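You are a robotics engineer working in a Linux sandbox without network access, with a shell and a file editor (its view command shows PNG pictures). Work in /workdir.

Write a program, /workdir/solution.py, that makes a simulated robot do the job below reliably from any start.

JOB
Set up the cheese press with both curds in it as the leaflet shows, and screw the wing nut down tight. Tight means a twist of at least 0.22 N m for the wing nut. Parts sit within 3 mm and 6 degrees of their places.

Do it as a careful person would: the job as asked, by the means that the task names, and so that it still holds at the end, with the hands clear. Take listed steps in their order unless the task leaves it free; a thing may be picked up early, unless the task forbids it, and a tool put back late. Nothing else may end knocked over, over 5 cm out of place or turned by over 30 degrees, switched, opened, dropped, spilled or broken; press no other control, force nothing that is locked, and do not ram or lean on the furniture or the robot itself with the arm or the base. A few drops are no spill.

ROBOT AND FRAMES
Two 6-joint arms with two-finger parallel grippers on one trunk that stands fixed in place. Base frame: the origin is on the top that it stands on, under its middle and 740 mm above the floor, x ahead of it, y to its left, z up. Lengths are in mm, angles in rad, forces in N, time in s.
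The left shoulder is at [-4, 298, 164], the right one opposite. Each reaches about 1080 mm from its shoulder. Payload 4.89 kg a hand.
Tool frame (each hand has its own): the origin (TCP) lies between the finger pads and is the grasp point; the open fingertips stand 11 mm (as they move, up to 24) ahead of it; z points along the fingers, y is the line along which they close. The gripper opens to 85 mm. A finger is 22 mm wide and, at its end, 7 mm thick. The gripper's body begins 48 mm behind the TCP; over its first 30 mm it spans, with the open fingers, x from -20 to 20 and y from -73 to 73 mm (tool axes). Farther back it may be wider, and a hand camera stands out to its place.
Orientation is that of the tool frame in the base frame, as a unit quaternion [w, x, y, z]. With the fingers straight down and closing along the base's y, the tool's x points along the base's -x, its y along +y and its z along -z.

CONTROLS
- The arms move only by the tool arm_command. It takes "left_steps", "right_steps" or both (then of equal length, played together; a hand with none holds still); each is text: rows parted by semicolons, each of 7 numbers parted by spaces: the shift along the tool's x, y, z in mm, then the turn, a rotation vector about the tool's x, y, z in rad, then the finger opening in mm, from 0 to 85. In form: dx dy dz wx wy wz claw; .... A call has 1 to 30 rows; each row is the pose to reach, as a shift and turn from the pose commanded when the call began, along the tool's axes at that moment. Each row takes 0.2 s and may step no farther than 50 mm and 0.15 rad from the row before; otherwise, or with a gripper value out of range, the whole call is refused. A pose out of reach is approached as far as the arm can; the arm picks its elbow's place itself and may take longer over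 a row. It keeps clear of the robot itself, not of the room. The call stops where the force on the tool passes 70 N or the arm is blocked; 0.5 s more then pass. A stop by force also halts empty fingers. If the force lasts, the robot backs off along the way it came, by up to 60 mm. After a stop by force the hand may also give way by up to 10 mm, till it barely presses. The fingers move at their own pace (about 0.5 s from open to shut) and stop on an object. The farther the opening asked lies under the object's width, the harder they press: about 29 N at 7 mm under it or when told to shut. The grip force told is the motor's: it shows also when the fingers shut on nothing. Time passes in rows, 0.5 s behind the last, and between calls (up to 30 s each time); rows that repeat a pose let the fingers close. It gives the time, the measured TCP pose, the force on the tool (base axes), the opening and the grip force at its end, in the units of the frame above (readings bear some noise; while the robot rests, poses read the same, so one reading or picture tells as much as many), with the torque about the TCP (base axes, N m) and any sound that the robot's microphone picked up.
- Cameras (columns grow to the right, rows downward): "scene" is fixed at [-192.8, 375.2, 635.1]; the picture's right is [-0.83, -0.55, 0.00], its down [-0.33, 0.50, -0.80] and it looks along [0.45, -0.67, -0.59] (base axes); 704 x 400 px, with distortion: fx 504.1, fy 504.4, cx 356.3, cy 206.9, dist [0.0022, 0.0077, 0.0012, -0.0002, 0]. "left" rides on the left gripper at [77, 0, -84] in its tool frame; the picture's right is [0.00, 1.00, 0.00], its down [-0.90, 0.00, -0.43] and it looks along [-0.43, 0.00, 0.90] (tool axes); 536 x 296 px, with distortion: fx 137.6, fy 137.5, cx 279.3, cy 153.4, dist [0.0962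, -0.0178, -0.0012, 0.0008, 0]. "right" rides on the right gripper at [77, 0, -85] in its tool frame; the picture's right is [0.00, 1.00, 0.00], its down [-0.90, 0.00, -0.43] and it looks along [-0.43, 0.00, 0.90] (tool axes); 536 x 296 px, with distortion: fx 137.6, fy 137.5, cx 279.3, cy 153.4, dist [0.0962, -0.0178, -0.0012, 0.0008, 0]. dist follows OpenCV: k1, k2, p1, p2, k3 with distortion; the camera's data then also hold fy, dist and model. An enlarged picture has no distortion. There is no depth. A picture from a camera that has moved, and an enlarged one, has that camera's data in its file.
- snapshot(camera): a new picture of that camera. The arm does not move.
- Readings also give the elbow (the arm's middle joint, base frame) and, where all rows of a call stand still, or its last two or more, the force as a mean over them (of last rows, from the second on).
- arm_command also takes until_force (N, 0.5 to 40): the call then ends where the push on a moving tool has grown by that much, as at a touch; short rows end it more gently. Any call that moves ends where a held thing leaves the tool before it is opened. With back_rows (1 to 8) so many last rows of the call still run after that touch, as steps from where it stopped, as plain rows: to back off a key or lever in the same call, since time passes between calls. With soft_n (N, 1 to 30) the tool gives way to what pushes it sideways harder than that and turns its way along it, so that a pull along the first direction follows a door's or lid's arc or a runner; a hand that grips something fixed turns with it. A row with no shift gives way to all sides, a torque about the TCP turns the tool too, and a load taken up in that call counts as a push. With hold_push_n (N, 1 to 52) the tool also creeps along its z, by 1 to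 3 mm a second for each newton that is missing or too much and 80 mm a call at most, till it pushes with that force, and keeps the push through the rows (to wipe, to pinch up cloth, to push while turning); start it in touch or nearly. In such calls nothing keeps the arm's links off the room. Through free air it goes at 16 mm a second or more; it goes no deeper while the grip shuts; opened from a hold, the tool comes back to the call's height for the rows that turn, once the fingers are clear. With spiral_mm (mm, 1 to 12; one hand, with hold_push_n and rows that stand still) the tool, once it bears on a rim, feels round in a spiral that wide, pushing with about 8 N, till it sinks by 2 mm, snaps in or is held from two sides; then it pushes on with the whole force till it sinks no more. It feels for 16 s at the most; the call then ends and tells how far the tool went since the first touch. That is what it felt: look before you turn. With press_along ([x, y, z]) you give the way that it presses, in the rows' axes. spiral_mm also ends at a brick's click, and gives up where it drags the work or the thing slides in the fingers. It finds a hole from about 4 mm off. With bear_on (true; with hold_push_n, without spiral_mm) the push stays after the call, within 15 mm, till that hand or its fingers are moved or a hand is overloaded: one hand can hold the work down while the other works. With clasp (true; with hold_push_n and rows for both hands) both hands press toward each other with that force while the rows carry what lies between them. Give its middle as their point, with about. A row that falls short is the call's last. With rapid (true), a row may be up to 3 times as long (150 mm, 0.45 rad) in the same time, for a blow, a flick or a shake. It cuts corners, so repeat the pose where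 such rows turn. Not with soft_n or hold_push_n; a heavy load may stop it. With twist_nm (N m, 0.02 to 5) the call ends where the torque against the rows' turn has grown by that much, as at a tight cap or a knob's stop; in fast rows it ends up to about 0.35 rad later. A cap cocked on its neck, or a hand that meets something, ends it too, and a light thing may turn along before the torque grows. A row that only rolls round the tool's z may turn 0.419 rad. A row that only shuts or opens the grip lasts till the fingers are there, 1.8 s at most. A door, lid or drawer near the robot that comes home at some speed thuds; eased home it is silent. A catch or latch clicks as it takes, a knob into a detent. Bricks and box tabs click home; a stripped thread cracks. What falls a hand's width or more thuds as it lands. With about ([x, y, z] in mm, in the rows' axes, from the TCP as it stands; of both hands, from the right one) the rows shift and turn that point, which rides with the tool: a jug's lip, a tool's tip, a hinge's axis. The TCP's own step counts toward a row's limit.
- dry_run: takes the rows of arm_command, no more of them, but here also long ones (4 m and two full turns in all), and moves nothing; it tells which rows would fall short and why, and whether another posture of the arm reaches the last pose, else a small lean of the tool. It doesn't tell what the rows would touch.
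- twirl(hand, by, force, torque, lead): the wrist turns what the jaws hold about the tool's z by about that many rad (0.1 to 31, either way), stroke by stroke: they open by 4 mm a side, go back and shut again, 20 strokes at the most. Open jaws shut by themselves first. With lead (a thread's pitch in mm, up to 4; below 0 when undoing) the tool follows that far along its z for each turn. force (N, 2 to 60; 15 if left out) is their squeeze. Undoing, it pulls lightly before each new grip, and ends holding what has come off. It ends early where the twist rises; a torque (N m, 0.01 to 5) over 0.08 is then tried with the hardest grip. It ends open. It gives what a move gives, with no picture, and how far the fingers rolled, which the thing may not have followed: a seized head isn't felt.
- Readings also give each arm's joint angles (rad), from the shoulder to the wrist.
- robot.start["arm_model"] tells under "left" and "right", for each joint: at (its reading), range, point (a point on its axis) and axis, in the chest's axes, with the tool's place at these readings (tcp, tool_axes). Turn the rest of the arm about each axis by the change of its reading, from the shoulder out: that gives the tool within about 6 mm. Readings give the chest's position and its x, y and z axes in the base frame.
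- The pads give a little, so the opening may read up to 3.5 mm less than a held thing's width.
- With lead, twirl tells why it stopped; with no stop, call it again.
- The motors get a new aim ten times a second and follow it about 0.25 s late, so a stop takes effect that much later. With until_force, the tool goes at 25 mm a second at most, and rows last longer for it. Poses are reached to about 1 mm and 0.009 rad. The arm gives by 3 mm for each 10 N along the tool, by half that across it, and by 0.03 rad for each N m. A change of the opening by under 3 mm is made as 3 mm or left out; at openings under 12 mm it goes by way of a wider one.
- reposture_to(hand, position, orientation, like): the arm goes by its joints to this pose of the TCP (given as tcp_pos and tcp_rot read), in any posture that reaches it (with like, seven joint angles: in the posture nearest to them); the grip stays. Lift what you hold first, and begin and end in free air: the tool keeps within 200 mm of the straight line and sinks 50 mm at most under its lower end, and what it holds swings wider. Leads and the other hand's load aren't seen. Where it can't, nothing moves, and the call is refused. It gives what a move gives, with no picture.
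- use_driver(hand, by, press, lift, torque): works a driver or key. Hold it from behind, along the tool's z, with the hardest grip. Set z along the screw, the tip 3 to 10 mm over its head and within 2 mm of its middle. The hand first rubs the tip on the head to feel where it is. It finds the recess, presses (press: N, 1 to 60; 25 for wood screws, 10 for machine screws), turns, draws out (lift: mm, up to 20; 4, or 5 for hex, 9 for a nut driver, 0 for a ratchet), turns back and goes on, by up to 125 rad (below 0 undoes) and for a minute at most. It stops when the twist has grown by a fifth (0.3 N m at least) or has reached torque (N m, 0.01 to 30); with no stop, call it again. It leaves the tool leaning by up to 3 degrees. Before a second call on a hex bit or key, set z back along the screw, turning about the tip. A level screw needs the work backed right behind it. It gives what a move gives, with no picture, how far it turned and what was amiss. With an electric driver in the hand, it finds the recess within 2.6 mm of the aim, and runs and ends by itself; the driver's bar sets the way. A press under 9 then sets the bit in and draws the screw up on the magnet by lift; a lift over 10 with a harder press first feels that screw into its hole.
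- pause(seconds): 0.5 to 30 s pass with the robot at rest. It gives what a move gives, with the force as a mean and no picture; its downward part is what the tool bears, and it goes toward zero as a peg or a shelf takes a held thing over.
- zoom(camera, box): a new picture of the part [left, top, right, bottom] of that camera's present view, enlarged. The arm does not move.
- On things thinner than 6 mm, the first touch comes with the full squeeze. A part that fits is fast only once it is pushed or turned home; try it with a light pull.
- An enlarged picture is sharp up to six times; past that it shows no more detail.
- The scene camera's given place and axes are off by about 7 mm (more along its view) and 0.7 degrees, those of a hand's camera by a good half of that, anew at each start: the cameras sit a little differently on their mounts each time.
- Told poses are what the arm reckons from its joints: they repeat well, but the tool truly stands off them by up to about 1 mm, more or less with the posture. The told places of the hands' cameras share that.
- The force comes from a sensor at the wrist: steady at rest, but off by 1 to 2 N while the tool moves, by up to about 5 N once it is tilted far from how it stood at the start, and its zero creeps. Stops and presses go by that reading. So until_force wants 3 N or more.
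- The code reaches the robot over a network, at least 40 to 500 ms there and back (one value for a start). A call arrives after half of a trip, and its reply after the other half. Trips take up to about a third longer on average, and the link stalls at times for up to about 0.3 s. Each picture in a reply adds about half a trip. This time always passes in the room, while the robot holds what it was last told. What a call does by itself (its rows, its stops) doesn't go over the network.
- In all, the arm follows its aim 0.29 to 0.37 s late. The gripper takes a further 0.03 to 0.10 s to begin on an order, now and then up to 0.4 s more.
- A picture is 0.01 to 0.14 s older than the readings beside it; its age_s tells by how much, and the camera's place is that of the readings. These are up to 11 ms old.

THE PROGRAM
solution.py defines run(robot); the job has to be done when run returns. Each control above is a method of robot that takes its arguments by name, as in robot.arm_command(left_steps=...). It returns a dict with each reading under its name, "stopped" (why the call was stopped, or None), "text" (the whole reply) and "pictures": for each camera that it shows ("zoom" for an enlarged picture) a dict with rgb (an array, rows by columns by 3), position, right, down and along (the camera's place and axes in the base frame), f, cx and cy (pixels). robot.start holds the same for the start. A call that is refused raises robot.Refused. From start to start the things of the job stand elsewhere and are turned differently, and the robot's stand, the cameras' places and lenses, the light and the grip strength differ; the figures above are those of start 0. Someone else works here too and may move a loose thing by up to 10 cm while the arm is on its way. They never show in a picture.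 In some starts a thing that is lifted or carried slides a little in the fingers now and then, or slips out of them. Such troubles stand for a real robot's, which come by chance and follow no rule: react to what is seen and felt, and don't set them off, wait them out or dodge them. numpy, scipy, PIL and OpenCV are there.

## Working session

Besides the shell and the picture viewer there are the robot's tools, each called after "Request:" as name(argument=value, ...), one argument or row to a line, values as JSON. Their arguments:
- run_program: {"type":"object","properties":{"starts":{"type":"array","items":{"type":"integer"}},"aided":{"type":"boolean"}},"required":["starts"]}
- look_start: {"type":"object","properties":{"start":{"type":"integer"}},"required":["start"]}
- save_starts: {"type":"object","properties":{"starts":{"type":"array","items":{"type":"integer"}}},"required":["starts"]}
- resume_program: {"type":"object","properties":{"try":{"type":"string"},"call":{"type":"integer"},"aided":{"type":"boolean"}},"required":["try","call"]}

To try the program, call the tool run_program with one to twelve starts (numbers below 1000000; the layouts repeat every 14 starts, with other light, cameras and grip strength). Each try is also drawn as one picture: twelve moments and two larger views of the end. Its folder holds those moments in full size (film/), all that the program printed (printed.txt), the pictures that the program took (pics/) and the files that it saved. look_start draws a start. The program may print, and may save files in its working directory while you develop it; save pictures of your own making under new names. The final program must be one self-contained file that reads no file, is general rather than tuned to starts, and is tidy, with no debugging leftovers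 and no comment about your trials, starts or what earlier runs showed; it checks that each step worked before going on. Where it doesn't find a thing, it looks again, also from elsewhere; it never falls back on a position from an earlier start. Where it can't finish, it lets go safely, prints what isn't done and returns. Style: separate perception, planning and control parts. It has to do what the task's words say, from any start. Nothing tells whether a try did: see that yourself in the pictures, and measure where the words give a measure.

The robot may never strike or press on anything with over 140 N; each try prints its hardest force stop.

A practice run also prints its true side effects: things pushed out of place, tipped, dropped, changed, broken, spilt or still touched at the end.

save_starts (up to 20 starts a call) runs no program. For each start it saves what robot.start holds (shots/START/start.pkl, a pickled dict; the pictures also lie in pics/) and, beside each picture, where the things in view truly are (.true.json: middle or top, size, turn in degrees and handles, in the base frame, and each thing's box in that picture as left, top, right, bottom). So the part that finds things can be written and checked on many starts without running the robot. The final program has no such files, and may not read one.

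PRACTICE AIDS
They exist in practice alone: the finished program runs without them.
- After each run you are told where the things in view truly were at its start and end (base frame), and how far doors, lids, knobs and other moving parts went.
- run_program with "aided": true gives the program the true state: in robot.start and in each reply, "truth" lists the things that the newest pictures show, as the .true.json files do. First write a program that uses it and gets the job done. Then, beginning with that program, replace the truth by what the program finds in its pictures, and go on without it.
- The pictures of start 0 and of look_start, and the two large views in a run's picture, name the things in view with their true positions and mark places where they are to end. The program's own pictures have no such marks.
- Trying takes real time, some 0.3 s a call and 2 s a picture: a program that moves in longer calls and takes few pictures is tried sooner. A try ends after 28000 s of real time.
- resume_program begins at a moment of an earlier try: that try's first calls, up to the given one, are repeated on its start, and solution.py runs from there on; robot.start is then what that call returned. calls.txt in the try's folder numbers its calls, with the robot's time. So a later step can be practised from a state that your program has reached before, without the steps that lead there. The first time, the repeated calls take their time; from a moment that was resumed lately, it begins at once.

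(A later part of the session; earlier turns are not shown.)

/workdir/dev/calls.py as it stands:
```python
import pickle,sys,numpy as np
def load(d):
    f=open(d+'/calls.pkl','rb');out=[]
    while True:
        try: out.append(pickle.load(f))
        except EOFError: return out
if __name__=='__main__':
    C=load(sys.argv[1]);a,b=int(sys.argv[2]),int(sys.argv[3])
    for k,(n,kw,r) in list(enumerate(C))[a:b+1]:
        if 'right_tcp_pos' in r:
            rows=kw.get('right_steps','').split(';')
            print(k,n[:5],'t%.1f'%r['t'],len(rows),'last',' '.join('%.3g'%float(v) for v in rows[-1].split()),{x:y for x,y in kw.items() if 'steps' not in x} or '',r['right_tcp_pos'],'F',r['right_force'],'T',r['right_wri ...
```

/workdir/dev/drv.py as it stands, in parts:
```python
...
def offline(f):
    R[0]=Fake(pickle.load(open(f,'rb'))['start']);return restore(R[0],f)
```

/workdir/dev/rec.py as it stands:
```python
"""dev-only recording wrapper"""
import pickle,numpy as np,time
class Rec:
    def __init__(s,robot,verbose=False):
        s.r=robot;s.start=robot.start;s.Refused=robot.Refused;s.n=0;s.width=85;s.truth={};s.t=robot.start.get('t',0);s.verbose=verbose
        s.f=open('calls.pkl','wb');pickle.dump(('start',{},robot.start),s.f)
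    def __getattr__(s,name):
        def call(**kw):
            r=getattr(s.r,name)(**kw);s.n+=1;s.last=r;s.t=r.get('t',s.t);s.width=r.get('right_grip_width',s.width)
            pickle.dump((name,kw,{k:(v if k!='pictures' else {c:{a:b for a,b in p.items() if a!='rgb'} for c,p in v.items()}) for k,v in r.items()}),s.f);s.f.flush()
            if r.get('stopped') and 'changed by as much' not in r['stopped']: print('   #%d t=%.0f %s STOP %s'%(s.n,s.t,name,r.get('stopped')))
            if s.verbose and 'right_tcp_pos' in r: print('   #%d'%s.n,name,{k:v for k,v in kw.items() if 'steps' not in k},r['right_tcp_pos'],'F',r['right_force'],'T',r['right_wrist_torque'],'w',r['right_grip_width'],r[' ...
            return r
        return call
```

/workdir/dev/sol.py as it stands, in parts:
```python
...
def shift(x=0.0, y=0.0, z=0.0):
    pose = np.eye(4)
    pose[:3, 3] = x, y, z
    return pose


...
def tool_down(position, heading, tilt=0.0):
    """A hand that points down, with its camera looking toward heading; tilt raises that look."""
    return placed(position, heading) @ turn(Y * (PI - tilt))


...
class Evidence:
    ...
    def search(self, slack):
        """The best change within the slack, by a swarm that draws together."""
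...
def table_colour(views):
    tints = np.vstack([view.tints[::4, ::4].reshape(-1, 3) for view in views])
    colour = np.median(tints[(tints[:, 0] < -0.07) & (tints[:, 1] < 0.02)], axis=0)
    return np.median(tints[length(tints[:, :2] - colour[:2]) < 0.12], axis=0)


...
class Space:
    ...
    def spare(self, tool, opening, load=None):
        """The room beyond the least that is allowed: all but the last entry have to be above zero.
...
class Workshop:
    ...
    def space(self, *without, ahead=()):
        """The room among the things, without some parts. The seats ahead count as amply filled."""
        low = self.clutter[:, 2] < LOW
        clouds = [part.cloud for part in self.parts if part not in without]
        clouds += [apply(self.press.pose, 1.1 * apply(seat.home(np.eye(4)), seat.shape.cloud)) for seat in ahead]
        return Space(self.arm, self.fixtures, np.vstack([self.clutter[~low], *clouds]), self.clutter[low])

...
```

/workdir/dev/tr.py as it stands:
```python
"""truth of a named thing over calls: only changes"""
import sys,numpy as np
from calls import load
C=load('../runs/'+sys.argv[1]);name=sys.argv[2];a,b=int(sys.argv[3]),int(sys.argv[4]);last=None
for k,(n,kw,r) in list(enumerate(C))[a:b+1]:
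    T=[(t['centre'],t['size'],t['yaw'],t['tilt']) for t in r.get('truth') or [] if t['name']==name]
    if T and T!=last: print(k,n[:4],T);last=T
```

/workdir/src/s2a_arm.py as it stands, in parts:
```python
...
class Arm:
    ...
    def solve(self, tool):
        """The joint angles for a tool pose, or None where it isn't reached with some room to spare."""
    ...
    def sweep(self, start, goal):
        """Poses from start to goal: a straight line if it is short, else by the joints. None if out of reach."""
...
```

View /workdir/dev/a.png

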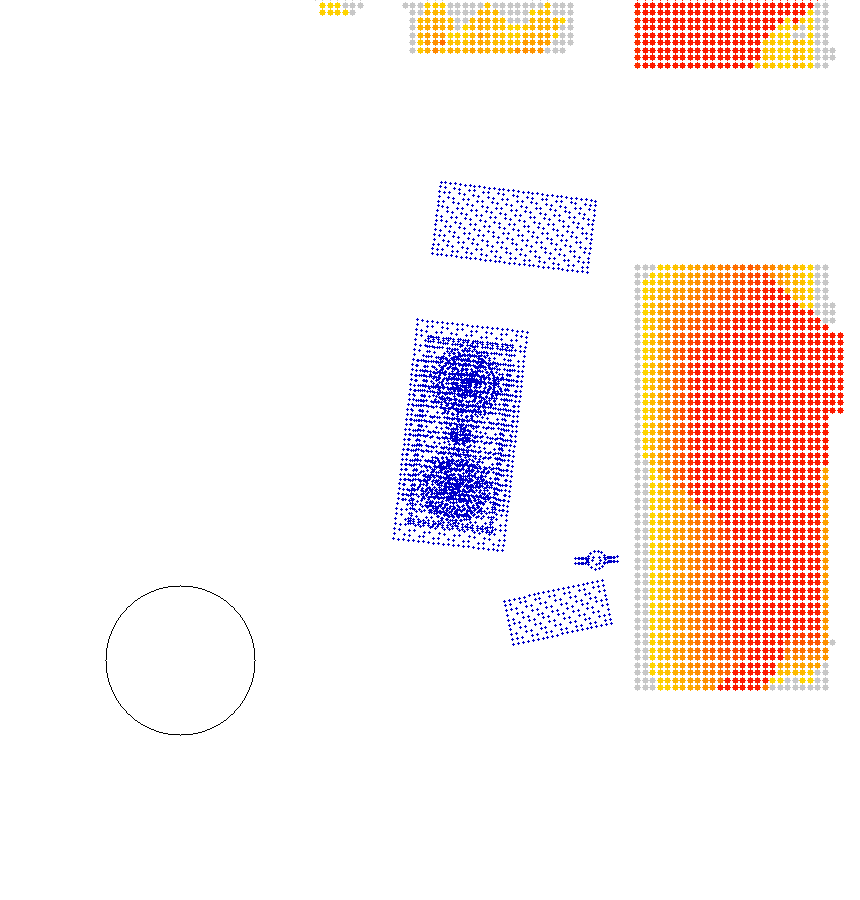

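```bash
cd /workdir/dev; sed -n '/#243/,/#327/p' ../runs/028_start62/log.txt | cut -c1-190 | grep -v "stock" | head -50; python3 tr.py 028_start62 crossbar 240 280 | cut -c1-100; python3 calls.py ../runs/028_start62 248 277 | cut -c1-170
```

```text
240 arm_ [([421.0, -438.0, 8.0], [160.0, 30.0, 16.0], 171.0, 0)]
249 arm_ [([363.0, -422.0, 8.0], [160.0, 30.0, 16.0], 171.0, 0)]
250 arm_ [([361.0, -421.0, 8.0], [160.0, 30.0, 16.0], 171.0, 0)]
251 arm_ [([358.0, -429.0, 9.0], [160.0, 30.0, 16.0], 172.0, 0)]
254 arm_ [([358.0, -429.0, 24.0], [160.0, 30.0, 16.0], 172.0, 0)]
257 arm_ [([315.0, -172.0, 223.0], [160.0, 30.0, 16.0], -91.0, 19)]
259 arm_ [([464.0, -247.0, 225.0], [160.0, 30.0, 16.0], -91.0, 19)]
260 zoom [([463.0, -247.0, 225.0], [160.0, 30.0, 16.0], -91.0, 19)]
261 zoom [([464.0, -247.0, 225.0], [160.0, 30.0, 16.0], -91.0, 19)]
262 arm_ [([388.0, -244.0, 223.0], [160.0, 30.0, 16.0], -91.0, 19)]
265 arm_ [([389.0, -244.0, 214.0], [160.0, 30.0, 16.0], -91.0, 18)]
266 arm_ [([389.0, -244.0, 207.0], [160.0, 30.0, 16.0], -91.0, 18)]
267 arm_ [([389.0, -244.0, 224.0], [160.0, 30.0, 16.0], -91.0, 18)]
270 arm_ [([465.0, -212.0, 223.0], [160.0, 30.0, 16.0], -92.0, 17)]
272 arm_ [([316.0, -208.0, 222.0], [160.0, 30.0, 16.0], -92.0, 17)]
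275 arm_ [([389.0, -245.0, 221.0], [160.0, 30.0, 16.0], -92.0, 17)]
278 arm_ [([389.0, -245.0, 246.0], [160.0, 30.0, 16.0], -92.0, 17)]
279 arm_ [([344.0, -562.0, 330.0], [160.0, 30.0, 16.0], 94.0, 4)]
280 arm_ [([280.0, -673.0, 363.0], [160.0, 30.0, 16.0], 31.0, 1)]
249 arm_c t535.5 4 last -0.469 -0.36 11.2 -3e-05 3e-05 0.00145 52  [421.1, -438.0, 61.3] F [-0.8, 0.1, 0.4] T [-0.04, -0.09, 0.02] w 51.7 0.0 
250 arm_c t538.6 10 last 0.13 -0.00695 35.1 -3e-05 3e-05 4e-05 52 {'until_force': 4.0} [421.0, -437.7, 26.5] F [-0.4, 0.3, 0.0] T [-0.06, -0.04, 0.02] w 51.7 0.0 
251 arm_c t540.6 2 last 0 0 0 0 0 0 22  [420.9, -437.7, 26.5] F [-1.2, 0.5, 0.4] T [-0.09, -0.15, 0.01] w 30.4 21.6 
254 arm_c t543.4 5 last 0 0 -16 0 0 0 22  [420.7, -437.7, 42.0] F [-0.7, 0.2, -1.1] T [-0.05, -0.1, -0.03] w 30.4 21.4 
257 arm_c t550.7 23 last 152 312 -180 0.269 0.234 -1.67 22  [316.5, -105.8, 220.5] F [-0.8, -0.1, -0.5] T [0.05, -0.1, 0.04] w 29.9 21.7 
259 arm_c t554.2 12 last 66.7 -150 22.1 -0 2e-05 -1e-05 22  [465.0, -180.8, 221.7] F [-1.1, 0.6, -0.5] T [-0.04, -0.13, 0.07] w 29.9 21.8 
262 arm_c t557.5 9 last -0.848 74.7 1.55 2e-05 -2e-05 -4e-05 22  [389.6, -178.0, 219.5] F [-0.8, 0.6, -0.2] T [-0.04, -0.09, 0.05] w 29.9 21.6 
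265 arm_c t560.0 4 last -2.41 -0.284 7.84 -0.00026 -0.0115 0.0004 22  [390.3, -178.2, 211.5] F [-0.8, -0.1, 0.0] T [0.05, -0.08, 0.07] w 29.9 21.8 
266 arm_c t562.7 12 last -3.25 -0.0406 10.5 -3e-05 -3e-05 -1e-05 22 {'until_force': 4.0} [390.5, -178.0, 204.0] F [-0.4, 0.9, 1.3] T [0.06, -0.05, 0.05] w 29.9 22.3 stopp
267 arm_c t564.7 6 last 5.21 -0.00472 -16.7 2e-05 2e-05 1e-05 22  [390.3, -178.1, 221.4] F [-0.5, 0.3, -0.6] T [0.0, -0.02, 0.0] w 29.9 21.7 
270 arm_c t568.5 6 last -32.7 -75.3 -10.5 -0.00033 -0.0238 0.0007 22  [466.7, -146.2, 222.1] F [-0.6, 0.7, -0.3] T [-0.06, -0.06, 0.04] w 29.9 21.8 
272 arm_c t571.0 7 last 0.0724 150 -0.436 1e-05 -0 -1e-05 22  [317.4, -141.8, 221.3] F [-0.9, 0.2, -0.6] T [0.02, -0.1, 0.04] w 29.9 22.0 
275 arm_c t574.5 10 last 33 -74.8 11.7 -2e-05 -0 9e-05 22  [390.9, -178.5, 220.0] F [-1.1, 0.0, -0.2] T [0.05, -0.11, 0.06] w 29.9 20.9 
```

```bash
cd /workdir/dev; sed -n '/#43\]/,/#98/p' ../runs/028_start60/log.txt | cut -c1-190 | grep -v "stock\|find" | head -40; cat ../src/s2a_arm.py; cat > t12.py <<'E'
from drv import *
np.set_printoptions(precision=1,suppress=True,linewidth=200)
w=offline('../runs/028_start65/state_506_trouble.pkl');sp=w.space()
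st=tool_down([225,-705.9,380],np.radians(-150));print(w.arm.solve(w.hand.aim),w.arm.solve(st),sp.spare(w.hand.aim,60),sp.spare(st,60),len(w.arm.sweep(shift(z=150)@w.hand.aim,st)))
c=w.clutter;print(c[(c[:,2]>200)&(c[:,0]<480)&(c[:,1]<100)][::20])
E
python3 t12.py
```

```text
[#43] refit rod 1 [-0.13 -0.79  0.38] 0.00 0.00 0.62
[#43] mount [-0.54  1.27 -9.59] [9.25 4.03 3.4 ] 0.60 6 [ 398.57 -381.06  178.53] [ 398.6  -380.65   -0.98]
   t=104 real=348
[#43] grasp whey pan Hold(width=2, opening=16, point=(0, -41, 12), bite=1.5, cost=2, heading=0.0) 14.32 4.39 False
[#47] refit whey pan 2 [-0.53  0.63 -1.03] 0.31 0.00 0.60
[#51] held [0.1  0.19 0.  ] [0.36 0.26 0.17] 0.64
[#51] load whey pan [0.07 0.13 0.  ] [0.36 0.26 0.17] 0.01 0.64 0.64
[#53] slid [ 0.33 -1.1   2.99] [-2.95 -0.04 -0.65] 0.58
[#53] load whey pan [ 0.33 -0.69  3.  ] [-2.95 -0.04 -0.65] 0.01 0.58 0.58
[#53] aside [180. -80.   0.]
[#55] held [-1.48 -0.19  1.75] [-0.89 -1.46 -0.18] 0.59
[#55] load whey pan [-1.28 -0.06  1.7 ] [-0.89 -1.46 -0.18] 0.01 0.59 0.62
[#59] grasp whey pan Hold(width=2, opening=16, point=(30, -41, 13), bite=2.4, cost=0, heading=0.0) 0.00 0.70 True
[#63] refit whey pan 2 [-1.66 -0.75 -1.67] 0.05 0.00 0.61
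[#67] held [0.44 0.11 0.65] [-0.37  0.12 -0.04] 0.65
[#67] load whey pan [0.6  0.01 0.25] [-0.37  0.12 -0.04] 0.46 0.65 0.63
[#69] held [-0.13 -0.48  1.93] [-1.82  0.7  -0.14] 0.61
[#69] load whey pan [-0.23 -0.23  1.94] [-1.82  0.7  -0.14] 0.46 0.61 0.62
[#69] aside [180. -80.   0.]
[#71] held [0.22 0.   0.66] [-0.01  0.04  0.01] 0.63
[#71] load whey pan [0.22 0.   0.66] [-0.01  0.04  0.01] 0.46 0.63 0.63
[#75] trouble
   t=175 real=478
   t=222 real=590
[#104] grasp whey pan Hold(width=2, opening=16, point=(30, -41, 13), bite=2.4, cost=0, heading=0.0) 0.00 0.73 True
[#108] refit whey pan 2 [-0.51 -0.39 -1.33] -0.13 0.00 0.60
[#112] held [0.18 0.45 0.42] [-0.15  0.12 -0.19] 0.63
[#112] load whey pan [0.33 0.33 0.02] [-0.15  0.12 -0.19] 0.45 0.63 0.62
[#114] held [-0.32 -0.05 -0.12] [-0.27 -0.09 -0.13] 0.60
[#114] load whey pan [-0.3  -0.01 -0.12] [-0.27 -0.09 -0.13] 0.45 0.60 0.62
[#115] trouble
   t=270 real=651
   t=316 real=782
[#144] grasp whey pan Hold(width=2, opening=16, point=(30, -41, 13), bite=2.4, cost=0, heading=0.0) 0.00 0.77 True
[#148] refit whey pan 2 [-0.59 -0.01 -1.94] -0.14 0.00 0.62
[#152] held [0.22 0.62 0.21] [ 0.36 -0.19 -0.1 ] 0.61
[#152] load whey pan [ 0.35  0.48 -0.03] [ 0.36 -0.19 -0.1 ] 0.28 0.61 0.61
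[#154] held [ 0.25 -0.18  1.53] [-1.19 -0.24 -0.06] 0.63
[#154] load whey pan [ 0.28 -0.01  1.53] [-1.19 -0.24 -0.06] 0.28 0.63 0.62
[#158] refit rod 2 [ 0.3  -0.29 -0.31] 0.00 0.00 0.61


# ======================================================================================
# PLANNING
# ======================================================================================

# The mast between the arms, as capsules: two end points and a radius.
MAST = np.array([(0, 0, 0, 0, 0, 60, 52), (-70, 0, 108, 66, 0, 108, 28), (5, 0, 105, -170, 0, 890, 22)], float)


def capsule_distance(points, capsules):
    """How far each point lies outside the nearest capsule."""
    start, axis = capsules[:, :3], capsules[:, 3:6] - capsules[:, :3]
    offset = points[:, None] - start
    share = np.clip((offset * axis).sum(axis=-1) / (axis * axis).sum(axis=-1), 0, 1)
    return (length(offset - share[..., None] * axis) - capsules[:, 6]).min(axis=1)


def beads(capsules, spacing=25.0):
    """Centres and radii of balls that fill the capsules."""
    centres = [np.linspace(c[:3], c[3:6], int(length(c[3:6] - c[:3]) / spacing) + 2) for c in capsules]
    return np.vstack(centres), np.concatenate([np.full(len(p), c[6]) for p, c in zip(centres, capsules)])


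class Arm:
    """Kinematics of one arm with the elbow up and the wrist reaching outward."""

    def __init__(self, start, hand):
        chain = start["arm_model"][hand]
        joints = np.array(chain["point"])[[0, 1, 3, 4, 5, 6]]
        self.limits = np.array(chain["range"])[[0, 1, 3, 4, 5, 6]]
        self.mirror = np.diag([1.0, 1.0 if hand == "right" else -1.0, 1.0, 1.0])
        self.foot = joints[0] + start["chest position"]
        across = np.array(chain["axis"][1])
        reach = [length(np.cross(b - a, across)) for a, b in zip(joints[1:3], joints[2:4])]
        self.upper, self.fore = reach
        self.side = abs((joints[4] - joints[0]) @ across)
        self.knuckle = abs((joints[5] - joints[4]) @ chain["axis"][5])
        self.hand = abs((chain["tcp"] - joints[4]) @ chain["axis"][6])

    def frames(self, joints):
        """Poses of the shoulder, the elbow, the two wrist joints and the tool."""
        swing, lift, bend, pitch, roll, twist = joints
        shoulder = turn(Z * swing)
        elbow = shoulder @ turn(Y * lift) @ shift(z=self.upper)
        wrist = elbow @ turn(Y * bend) @ shift(z=self.fore) @ turn(-Y * pitch)
        centre = wrist @ shift(self.knuckle, self.side)
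        tool = centre @ turn(X * (PI / 2 - roll)) @ turn(Y * PI) @ turn(Z * twist) @ shift(z=self.hand)
        return [shift(*self.foot) @ self.mirror @ frame @ self.mirror
                for frame in (shoulder, elbow, wrist, centre, tool)]

    def tool(self, joints):
        return self.frames(joints)[-1]

    def solve(self, tool):
        """The joint angles for a tool pose, or None where it isn't reached with some room to spare."""
        tool = self.mirror @ shift(*-self.foot) @ tool @ self.mirror
        centre = tool[:3, 3] - self.hand * tool[:3, 2]
        if length(centre[:2]) < self.side + 20:
            return None
        swing = np.arctan2(centre[1], centre[0]) - np.arcsin(self.side / length(centre[:2]))
        tool = turn(-Z * swing) @ tool
        approach = tool[:3, 2]
        dip = np.arctan2(-approach[0], -approach[2])
        roll = np.arccos(np.clip(approach[1], -1, 1))
        twist = yaw_of(inverse(turn(Y * dip) @ turn(X * (PI / 2 - roll)) @ turn(Y * PI)) @ tool)
        wrist = tool[:3, 3] - self.hand * approach - self.knuckle * turn(Y * dip)[:3, 0]
        cosine = (wrist[0] ** 2 + wrist[2] ** 2 - self.upper ** 2 - self.fore ** 2) / (2 * self.upper * self.fore)
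        if abs(cosine) > 0.97:
            return None
        bend = np.arccos(cosine)
        lift = np.arctan2(wrist[0], wrist[2]) - np.arctan2(self.fore * np.sin(bend), self.upper + self.fore * cosine)
        joints = np.array([swing, lift, bend, lift + bend - dip, roll, twist])
        inside = (joints > self.limits[:, 0] + 0.04) & (joints < self.limits[:, 1] - 0.04)
        return joints if inside.all() and 0.35 < roll < PI - 0.35 else None

    def sweep(self, start, goal):
        """Poses from start to goal: a straight line if it is short, else by the joints. None if out of reach."""
        first, last = self.solve(start), self.solve(goal)
        if first is None or last is None:
            return None
        count = int(max(length((goal - start)[:3, 3]) / 25, abs(last - first).max() / 0.15)) + 1
        if count <= 7 and length(rotation_of(inverse(start) @ goal)) < 0.5:
            return [between(start, goal, k / count) for k in range(1, count + 1)]
        return [self.tool(first + (last - first) * k / count) for k in range(1, count)] + [goal]

    def capsules(self, joints):
        """The links: the first four up to the elbow, the last three the wrist."""
        shoulder, elbow, wrist, centre, tool = self.frames(joints)
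        inward = Y * self.mirror[1, 1]

        def link(frame, start, other, end, radius):
            return [*apply(frame, start), *apply(other, end), radius]

        return np.array([link(shoulder, -150 * Z, shoulder, 20 * Z, 62),
                         link(shoulder, 38 * inward, shoulder, 158 * inward, 60),
                         link(shoulder, 138 * inward, elbow, 138 * inward, 50),
                         link(elbow, 27 * inward, elbow, 147 * inward, 55),
                         link(elbow, 7 * inward, wrist, 7 * inward, 38),
                         link(wrist, -13 * inward, wrist, 127 * inward, 40),
                         link(wrist, self.side * inward - 10 * X, centre, 10 * X, 40),
                         link(tool, -(self.hand + 20) * Z, tool, -165 * Z, 40)])Traceback (most recent call last):
  File "/workdir/dev/t12.py", line 4, in <module>
    st=tool_down([225,-705.9,380],np.radians(-150));print(w.arm.solve(w.hand.aim),w.arm.solve(st),sp.spare(w.hand.aim,60),sp.spare(st,60),len(w.arm.sweep(shift(z=150)@w.hand.aim,st)))
                                                                                                                                          ~~~^^^^^^^^^^^^^^^^^^^^^^^^^^^^^^^^^^^^^^^^^
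TypeError: object of type 'NoneType' has no len()
```

```bash
cd /workdir/dev; sed -n '/#24[4-9]/,/#327/p' ../runs/028_start62/log.txt | cut -c1-150 | grep -v "stock" | head -42; python3 - <<'E'
from calls import load
C=load('../runs/028_start65')
for k in (470,474,500,503,504,506):
    r=C[k][2];print(k,r.get('right_joint angles'))
print(C[0][2]['arm_model']['right']['range'] if 'arm_model' in C[0][2] else '')
E
sed -n '/#44[4-9]/,/#506/p' ../runs/028_start65/log.txt | grep -v "step\|stock\|find" | cut -c1-150
cat > cq2.py <<'E'
import sys,re,numpy as np,glob,collections
A=collections.defaultdict(list);B=collections.defaultdict(list)
for d in sorted(glob.glob('../runs/028_*')+glob.glob('../runs/026_*')):
    log=open(d+'/log.txt').read().splitlines();first=False;ref=0
    for l in log:
        if '] grasp' in l: first=True
        if '] refit' in l: ref=float(l.split()[-1])
        m=re.search(r'\] load (\D+?) \[',l)
        if m:
            q=float(l.split()[-2]);(A if first else B)[m[1]].append((q,round(q/ref,2),d[-2:]));first=False
for k in A: print(k,'first',sorted(A[k])[:4],'ratio',sorted(a[1] for a in A[k])[:3],'\n     later',[(a[0],a[2]) for a in sorted(B[k])[:7]])
E
python3 cq2.py
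```

```text
[#244] refit follower 2 [-0.42 -0.54 -1.07] -0.00 0.16 0.74
[#244] confirm [-0.35 -0.57 -1.07] True
[#244] built follower
   t=524 real=1091
[#244] grasp crossbar Hold(width=30, opening=52, point=(0, 0, 9), bite=6, cost=0, heading=0.0) 0.00 1.06 True
[#248] refit crossbar 2 [ 0.5  -0.5  -0.99] -0.08 0.00 0.88
[#253] slid [ 6.35 -0.26 -0.86] [  0.06 -19.08   0.3 ] 0.48
[#253] load crossbar [ 5.61 -0.27  4.12] [  0.06 -19.08   0.3 ] -5.66 0.48 0.48
[#256] held [ 0.75  0.03 -0.32] [0.   0.63 0.17] 0.47
[#256] load crossbar [ 0.66  0.03 -0.35] [0.   0.63 0.17] -5.66 0.47 0.50
[#260] refit rod 2 [ 0.22  0.36 -0.27] 0.00 0.00 0.71
[#261] refit press base 1 [-0.06  0.33 -0.29] 0.00 0.00 0.70
[#264] held [ 0.37  0.11 -0.31] [-0.01  0.66  0.02] 0.42
[#264] load crossbar [ 0.28  0.11 -0.34] [-0.01  0.66  0.02] -5.66 0.42 0.49
[#266] lowered True [-0.17  0.48 59.5 ] [-0.4  0.9  1.3]
[#269] held [0.23 0.07 0.16] [0.   1.36 0.04] 0.44
[#269] load crossbar [0.05 0.07 0.11] [0.   1.36 0.04] -5.66 0.44 0.47
[#273] refit rod 2 [-0.06 -0.03 -0.47] 0.00 0.00 0.76
[#274] refit press base 1 [-0.06  0.15 -0.29] -0.01 0.00 0.62
[#277] slid [ -5.98  -0.03 -17.31] [ 0.08 58.76 -0.18] 0.65
[#277] load crossbar [-13.61  -0.02 -15.51] [ 0.08 58.76 -0.18] -5.66 0.65 0.65
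[#277] trouble
   t=574 real=1210
[#307] find press 0.37@[390, -191, 90] 0.37@[390, -191, 90] 0.24@[391, -155, 90] 0.18@[389, -217, 90]
[#307] find slate 0.42@[396, -6, 3] 0.22@[622, 208, 4] 0.03@[365, 230, 4]
[#307] find peg block 0.42@[426, -362, 4] 0.30@[337, 214, 5] 0.22@[396, 217, 5]
[#307] find spring 0.25@[227, 317, 15] 0.18@[435, 96, 16] 0.18@[220, 304, 8] 0.17@[227, 312, 9]
[#307] find washer 0.26@[452, -361, 22] 0.22@[368, 221, 21] 0.19@[717, -60, -3] 0.11@[719, -26, 3]
[#307] find wing nut 0.51@[271, -453, 11] 0.13@[276, -449, 15] 0.10@[231, 234, 10]
   t=629 real=1334
[#327] find press 0.39@[390, -192, 90] 0.38@[390, -192, 90] 0.23@[391, -157, 90] 0.20@[389, -222, 90]
470 [-1.456, -0.44, 0.0, 1.82, 1.379, 1.574, 1.162]
474 [-0.546, -0.066, 0.0, 1.552, 1.48, 1.567, 1.025]
500 None
503 [0.318, -0.253, 0.0, 2.136, 1.881, 1.58, -3.054]
504 [0.318, -0.255, 0.0, 2.136, 1.881, 1.578, -3.054]
506 [0.318, -0.274, 0.0, 2.084, 1.808, 1.578, -3.054]
[[-2.96706, 2.96706], [-1.65806, 1.95477], [0.0, 0.0], [0.03491, 2.86234], [-1.15192, 4.76475], [-2.96706, 2.96706], [-3.05433, 3.05433]]
[#444] stroke 180.00 11.48 -0.07 193.30 [-0.5  0.5  0.3] 18.00 (90.0, -95.0) (177.0, 126.0)
[#468] refit wing nut 1 [-0.03 -0.15 -0.03] -1.71 0.00 0.29
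[#468] trouble
   t=1045 real=2164
   t=1093 real=2224
[#502] refit wing nut 2 [-0.05 -0.02 -0.08] 28.64 0.00 0.61
[#504] regrip failed 9.20 0.10
[#505] trouble
   t=1119 real=2247
[#506] no route [ 366.25 -180.2   238.25] [ 225.   -705.89  380.  ]
whey pan first [(0.61, 0.98, '60'), (0.63, 1.05, '60'), (0.64, 1.03, '64'), (0.64, 1.07, '60')] ratio [0.95, 0.96, 0.97] 
     later [(0.53, '60'), (0.57, '64'), (0.58, '60'), (0.59, '64'), (0.59, '59'), (0.59, '60'), (0.6, '64')]
cheese mould first [(0.6, 0.94, '60'), (0.62, 0.9, '50'), (0.65, 1.03, '46'), (0.66, 1.0, '66')] ratio [0.9, 0.94, 0.94] 
     later [(0.52, '60'), (0.56, '60'), (0.57, '60'), (0.58, '46'), (0.6, '50'), (0.62, '46'), (0.63, '68')]
curd first [(0.63, 0.88, '66'), (0.7, 0.87, '65'), (0.7, 0.91, '47'), (0.7, 0.91, '48')] ratio [0.87, 0.88, 0.91] 
     later [(0.58, '66'), (0.62, '58'), (0.62, '67'), (0.62, '60'), (0.63, '48'), (0.63, '66'), (0.64, '48')]
follower first [(0.46, 0.71, '59'), (0.46, 0.75, '70'), (0.53, 0.82, '58'), (0.55, 0.77, '45')] ratio [0.71, 0.75, 0.77] 
     later [(0.41, '64'), (0.43, '70'), (0.44, '67'), (0.45, '50'), (0.46, '58'), (0.46, '59'), (0.47, '66')]
crossbar first [(0.48, 0.55, '62'), (0.84, 1.0, '46'), (0.85, 1.05, '64'), (0.86, 0.98, '57')] ratio [0.55, 0.98, 1.0] 
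     later [(0.17, '55'), (0.18, '55'), (0.19, '55'), (0.2, '55'), (0.2, '55'), (0.26, '55'), (0.42, '62')]
spring first [(0.51, 1.34, '52'), (0.53, 0.73, '62'), (0.6, 0.82, '48'), (0.61, 0.79, '66')] ratio [0.73, 0.79, 0.82] 
     later [(0.49, '52'), (0.52, '52'), (0.52, '52'), (0.52, '52'), (0.58, '48'), (0.59, '62'), (0.59, '70')]
washer first [(0.74, 0.94, '64'), (0.77, 1.08, '59'), (0.78, 1.03, '48'), (0.78, 1.03, '66')] ratio [0.94, 1.03, 1.03] 
     later [(0.59, '67'), (0.6, '70'), (0.63, '46'), (0.68, '64'), (0.69, '65'), (0.69, '59'), (0.69, '59')]
wing nut first [(0.5, 0.85, '64'), (0.58, 0.88, '50'), (0.6, 0.92, '66'), (0.61, 0.9, '67')] ratio [0.85, 0.86, 0.88] 
     later [(0.35, '45'), (0.42, '66'), (0.44, '66'), (0.47, '65'), (0.5, '61'), (0.53, '64'), (0.58, '70')]
```

```bash
cd /workdir/dev; cat > t13.py <<'E'
from drv import *
import glob
for f in (sorted(glob.glob('../runs/028_start62/state_*stock.pkl'))[:2]+glob.glob('../runs/026_start52/state_*stock.pkl')[-1:]):
    w=offline(f);print(f,w.table.round(2),table_colour(w.overview).round(2),w.load and w.load.shape.name)
    print(np.array([table_colour([v]) for v in w.overview[:14]]).round(2).T)
    if w.load and '62' in f:
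        ims=[v.rgb[...,::-1]*(0.6+0.4*v.open[...,None]) for v in w.overview[:6]]
        cv2.imwrite('a.png',np.vstack([np.hstack(ims[:3]),np.hstack(ims[3:])]))
E
python3 t13.py
```

```text
../runs/028_start62/state_031_stock.pkl [-0.2  -0.24  4.74] [-0.2  -0.24  4.74] None
[[-0.18 -0.18 -0.18 -0.19 -0.19 -0.21 -0.21 -0.21 -0.21 -0.21 -0.21 -0.2  -0.19 -0.2 ]
 [-0.25 -0.26 -0.25 -0.24 -0.23 -0.24 -0.24 -0.24 -0.24 -0.24 -0.24 -0.24 -0.24 -0.26]
 [ 4.56  4.52  4.43  4.48  4.56  4.57  4.6   4.84  4.94  4.83  4.98  4.88  4.52  4.36]]
../runs/028_start62/state_307_stock.pkl [-0.2  -0.24  4.74] [-0.2  -0.24  4.86] crossbar
[[-0.19 -0.18 -0.17 -0.18 -0.18 -0.21 -0.2  -0.21 -0.21 -0.21 -0.22 -0.21 -0.19 -0.19]
 [-0.24 -0.24 -0.25 -0.25 -0.24 -0.25 -0.24 -0.25 -0.24 -0.25 -0.24 -0.24 -0.23 -0.25]
 [ 4.75  4.66  4.54  4.49  4.55  4.57  4.73  4.9   4.93  4.94  5.03  4.93  4.74  4.62]]
../runs/026_start52/state_062_stock.pkl [-0.21 -0.24  4.8 ] [-0.21 -0.24  4.79] None
[[-0.19 -0.2  -0.2  -0.2  -0.2  -0.21 -0.22 -0.22 -0.22 -0.21 -0.22 -0.21 -0.2  -0.21]
 [-0.25 -0.25 -0.24 -0.23 -0.23 -0.24 -0.23 -0.23 -0.23 -0.23 -0.23 -0.23 -0.25 -0.25]
 [ 4.61  4.61  4.59  4.64  4.65  4.66  4.75  4.89  4.88  4.91  5.03  4.95  4.55  4.54]][ WARN:0@0.936] global loadsave.cpp:1063 imwrite_ Unsupported depth image for selected encoder is fallbacked to CV_8U.
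```

View /workdir/dev/a.png

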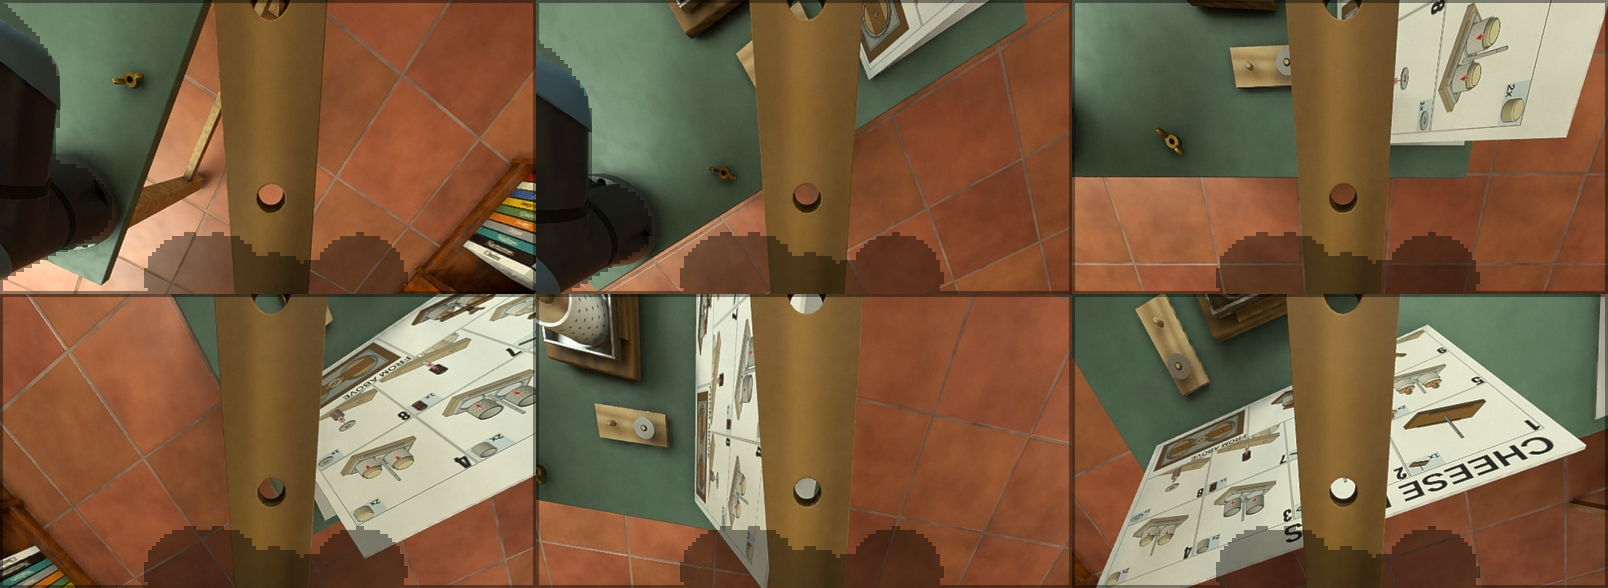

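```bash
cd /workdir/dev; python3 place_err.py curd ../runs/028_* 2>&1 | cut -c1-200; cat ed.py mk.py; sed -n 1,110p ../src/s0_geometry.py
```

```text
58 tilt  0.00 above [ 0.2  0.2] low [-0.5 -0.5] rel [-0.5 -0.5] end [-0.5 -0.5] | mould [ 0.9 -0.5] [ 0.9 -0.5] [ 0.9 -0.5] | seen [-1.3 -0.4]
58 tilt 14.32 above [ 0.5 -1.0] low [ 0.5  0.5] rel [-0.2  2.6] end [-0.2  2.6] | mould [ 1.2 -0.3] [ 1.2 -0.3] [ 0.5  0.5] | seen [-1.3  2.6]
59 tilt  0.00 above [-0.6 -0.3] low [-1.4  0.3] rel [-1.4  0.3] end [-1.4  0.3] | mould [ 0.0  0.5] [ 0.0  0.5] [ 0.0  0.5] | seen [-1.1 -0.0]
59 tilt  0.00 above [-0.0 -0.6] low [-0.0 -0.6] rel [-1.5 -2.4] end [-0.5 -1.9] | mould [-0.0 -0.6] [-0.0 -0.6] [-0.0 -0.6] | seen [-1.4 -1.9]
60 tilt  0.00 above [-1.7 -1.0] low [-1.7 -1.0] rel [-1.7 -1.0] end [-1.7 -1.0] | mould [-1.3 -0.1] [-1.3 -0.1] [-1.3 -0.1] | seen [-0.6 -0.4]
61 tilt  0.00 above [-0.0 -0.1] low [-0.1  1.3] rel [-1.5  1.2] end [-1.5  1.2] | mould [-0.8  0.6] [-0.8  0.6] [-0.8  0.6] | seen [-1.5  0.8]
61 tilt  0.00 above [-0.9 -0.4] low [-0.9 -0.4] rel [-0.9 -0.4] end [-0.9 -0.4] | mould [-0.9 -0.4] [-0.9 -0.4] [-0.9 -0.4] | seen [-0.5 -0.3]
62 tilt  0.00 above [-1.0  0.4] low [-0.1 -0.1] rel [-2.0 -1.3] end [-2.0 -1.3] | mould [-0.1 -0.1] [-0.1 -0.1] [ 0.2 -1.5] | seen [-1.9 -1.1]
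62 tilt  0.00 above [-1.3  0.2] low [-2.2 -0.3] rel [-3.5  0.1] end [-3.5  0.1] | mould [-2.2 -0.3] [-2.2 -0.3] [-2.2 -0.3] | seen [-2.6 -0.2]
64 tilt  0.00 above [-0.4 -0.3] low [ 0.5 -0.7] rel [ 0.5 -0.7] end [ 0.5 -0.7] | mould [-0.4 -0.3] [-0.4 -0.3] [-0.4 -0.3] | seen [ 0.4 -0.6]
64 tilt  0.00 above [-1.2  1.1] low [-0.4  1.7] rel [-3.2  2.1] end [-3.2  2.1] | mould [-1.2  1.1] [-1.2  1.1] [-2.0  0.5] | seen [-2.8  1.5]
65 tilt  0.00 above [-0.4 -0.3] low [-0.4 -0.3] rel [-2.3  2.3] end [-2.3  2.3] | mould [-1.8 -0.5] [-1.8 -0.5] [-1.2  0.3] | seen [-1.7  2.1]
65 tilt  0.00 above [-0.9 -0.9] low [ 0.0 -0.5] rel [ 0.0 -0.5] end [ 0.0 -0.5] | mould [ 0.9 -0.1] [ 0.9 -0.1] [ 0.9 -0.1] | seen [-0.3  0.3]
66 tilt  0.00 above [ 0.4  0.7] low [ 0.4  0.7] rel [-2.4  0.5] end [-2.4  0.5] | mould [-0.2 -0.1] [-0.2 -0.1] [-0.9 -0.8] | seen [-2.7  0.4]
66 tilt 25.78 above [-0.1 -1.4] low [-0.6 -0.6] rel [-1.2  0.3] end [-1.2  0.3] | mould [-0.9 -1.9] [-0.9 -1.9] [-1.4 -1.1] | seen [-0.4  1.7]
67 tilt  0.00 above [-0.8 -1.4] low [-0.8 -1.4] rel [-0.8 -1.4] end [-0.8 -1.4] | mould [-0.4 -0.5] [-0.4 -0.5] [-0.4 -0.5] | seen [-0.1 -1.6]
67 tilt  0.00 above [-0.3  0.2] low [-0.3  0.2] rel [-2.0 -0.9] end [-2.0 -0.9] | mould [ 0.2 -0.6] [ 0.2 -0.6] [-0.3  0.2] | seen [-2.3 -0.9]
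70 tilt  0.00 above [ 0.4 -0.6] low [ 0.4 -0.6] rel [-3.1 -1.2] end [-3.1 -1.2] | mould [ 0.4 -0.6] [ 0.4 -0.6] [-0.9 -1.1] | seen [-3.2 -0.7]
70 tilt 14.32 above [ 0.1 -0.8] low [ 0.1 -0.8] rel [-0.4  0.6] end [-0.4  0.6] | mould [ 0.1 -0.8] [ 0.1 -0.8] [ 0.1 -0.8] | seen [ 0.3  0.9]
mean [-0.4 -0.3] [-0.4 -0.2] [-1.5 -0.0] [-1.4  0.0] [-0.3 -0.3] [-0.3 -0.3] [-0.5 -0.3]
std  [ 0.6  0.7] [ 0.7  0.8] [ 1.1  1.3] [ 1.1  1.3] [ 0.9  0.6] [ 0.9  0.6] [ 0.9  0.6]
above-mould [-0.1 -0.0] [ 0.7  0.6] end-mould [-0.9  0.3] [ 0.8  1.0]
def sub(f,a,b):
    f='/workdir/src/'+[x for x in __import__('os').listdir('/workdir/src') if x.startswith(f)][0]
    s=open(f).read(); assert s.count(a)==1,(f,a,s.count(a)); open(f,'w').write(s.replace(a,b))
import sys,glob,re
src=''.join(open(f).read() for f in sorted(glob.glob('/workdir/src/s*.py')))
open('/workdir/dev/sol.py','w').write(src)
clean=''.join(l for l in src.splitlines(True) if not re.match(r'\s*log\(',l))
compile(clean,'x','exec');open('/workdir/dev/final.py','w').write(clean)
"""Assemble the cheese press as its leaflet shows and screw the wing nut tight.

The right hand does the work and looks with its own camera; the left one stands aside.
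Lengths are in mm and angles in rad. A pose is a 4 x 4 matrix in the base frame.

    GEOMETRY    poses and the shapes of the kit and the hand
    PERCEPTION  finding the parts and fitting their outlines to pictures
    PLANNING    arm kinematics, clearances, grasps and paths
    CONTROL     moving, gripping, feeling and taking pictures
    THE JOB     the leaflet's steps, each with its check
"""
import collections
import contextlib
import copy
import functools
import itertools
from dataclasses import dataclass, field

import cv2
import numpy as np
from scipy import ndimage
from scipy.spatial import cKDTree
from scipy.spatial.transform import Rotation

# ======================================================================================
# GEOMETRY
# ======================================================================================

PI = np.pi
X, Y, Z = np.eye(3)


def shift(x=0.0, y=0.0, z=0.0):
    pose = np.eye(4)
    pose[:3, 3] = x, y, z
    return pose


def turn(rotation_vector):
    pose = np.eye(4)
    pose[:3, :3] = cv2.Rodrigues(np.array(rotation_vector, float))[0]
    return pose


def placed(position, yaw=0.0):
    return shift(*position) @ turn(Z * yaw)


def inverse(pose):
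    result = np.eye(4)
    result[:3, :3] = pose[:3, :3].T
    result[:3, 3] = -pose[:3, :3].T @ pose[:3, 3]
    return result


def apply(pose, points):
    return np.asarray(points, float) @ pose[:3, :3].T + pose[:3, 3]


def rotation_of(pose):
    return Rotation.from_matrix(pose[:3, :3]).as_rotvec()


def yaw_of(pose):
    return np.arctan2(pose[1, 0], pose[0, 0])


def lean_of(pose):
    """The angle between the pose's z and the vertical."""
    return np.arccos(np.clip(pose[2, 2], -1, 1))


def wrapped(angle, period=2 * PI):
    return (angle + period / 2) % period - period / 2


def length(vectors):
    return np.linalg.norm(vectors, axis=-1)


def unit(vectors):
    return vectors / (length(vectors)[..., None] + 1e-12)


def flat_gap(pose, other):
    return length(pose[:2, 3] - other[:2, 3])


def between(start, end, share):
    """The pose at that share of the straight way from start to end."""
    pose = start @ turn(rotation_of(inverse(start) @ end) * share)
    pose[:3, 3] = start[:3, 3] + share * (end[:3, 3] - start[:3, 3])
    return pose


def tool_down(position, heading, tilt=0.0):
    """A hand that points down, with its camera looking toward heading; tilt raises that look."""
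    return placed(position, heading) @ turn(Y * (PI - tilt))


class Solid:
    """A union of boxes (x0, x1, y0, y1, z0, z1) and upright tubes (x, y, bore, radius, z0, z1)."""

    def __init__(self, boxes=(), tubes=()):
        boxes = np.sort(np.array(boxes, float).reshape(-1, 3, 2), axis=2)
        self.low, self.high = boxes[..., 0], boxes[..., 1]
        self.tubes = np.array(tubes, float).reshape(-1, 6)
        around = [[(x - r, x + r), (y - r, y + r), (z0, z1)] for x, y, _, r, z0, z1 in self.tubes]
        self.corners = np.array([corner for box in [*boxes, *around] for corner in itertools.product(*box)])
        self.bounds = self.corners.min(axis=0), self.corners.max(axis=0)
```

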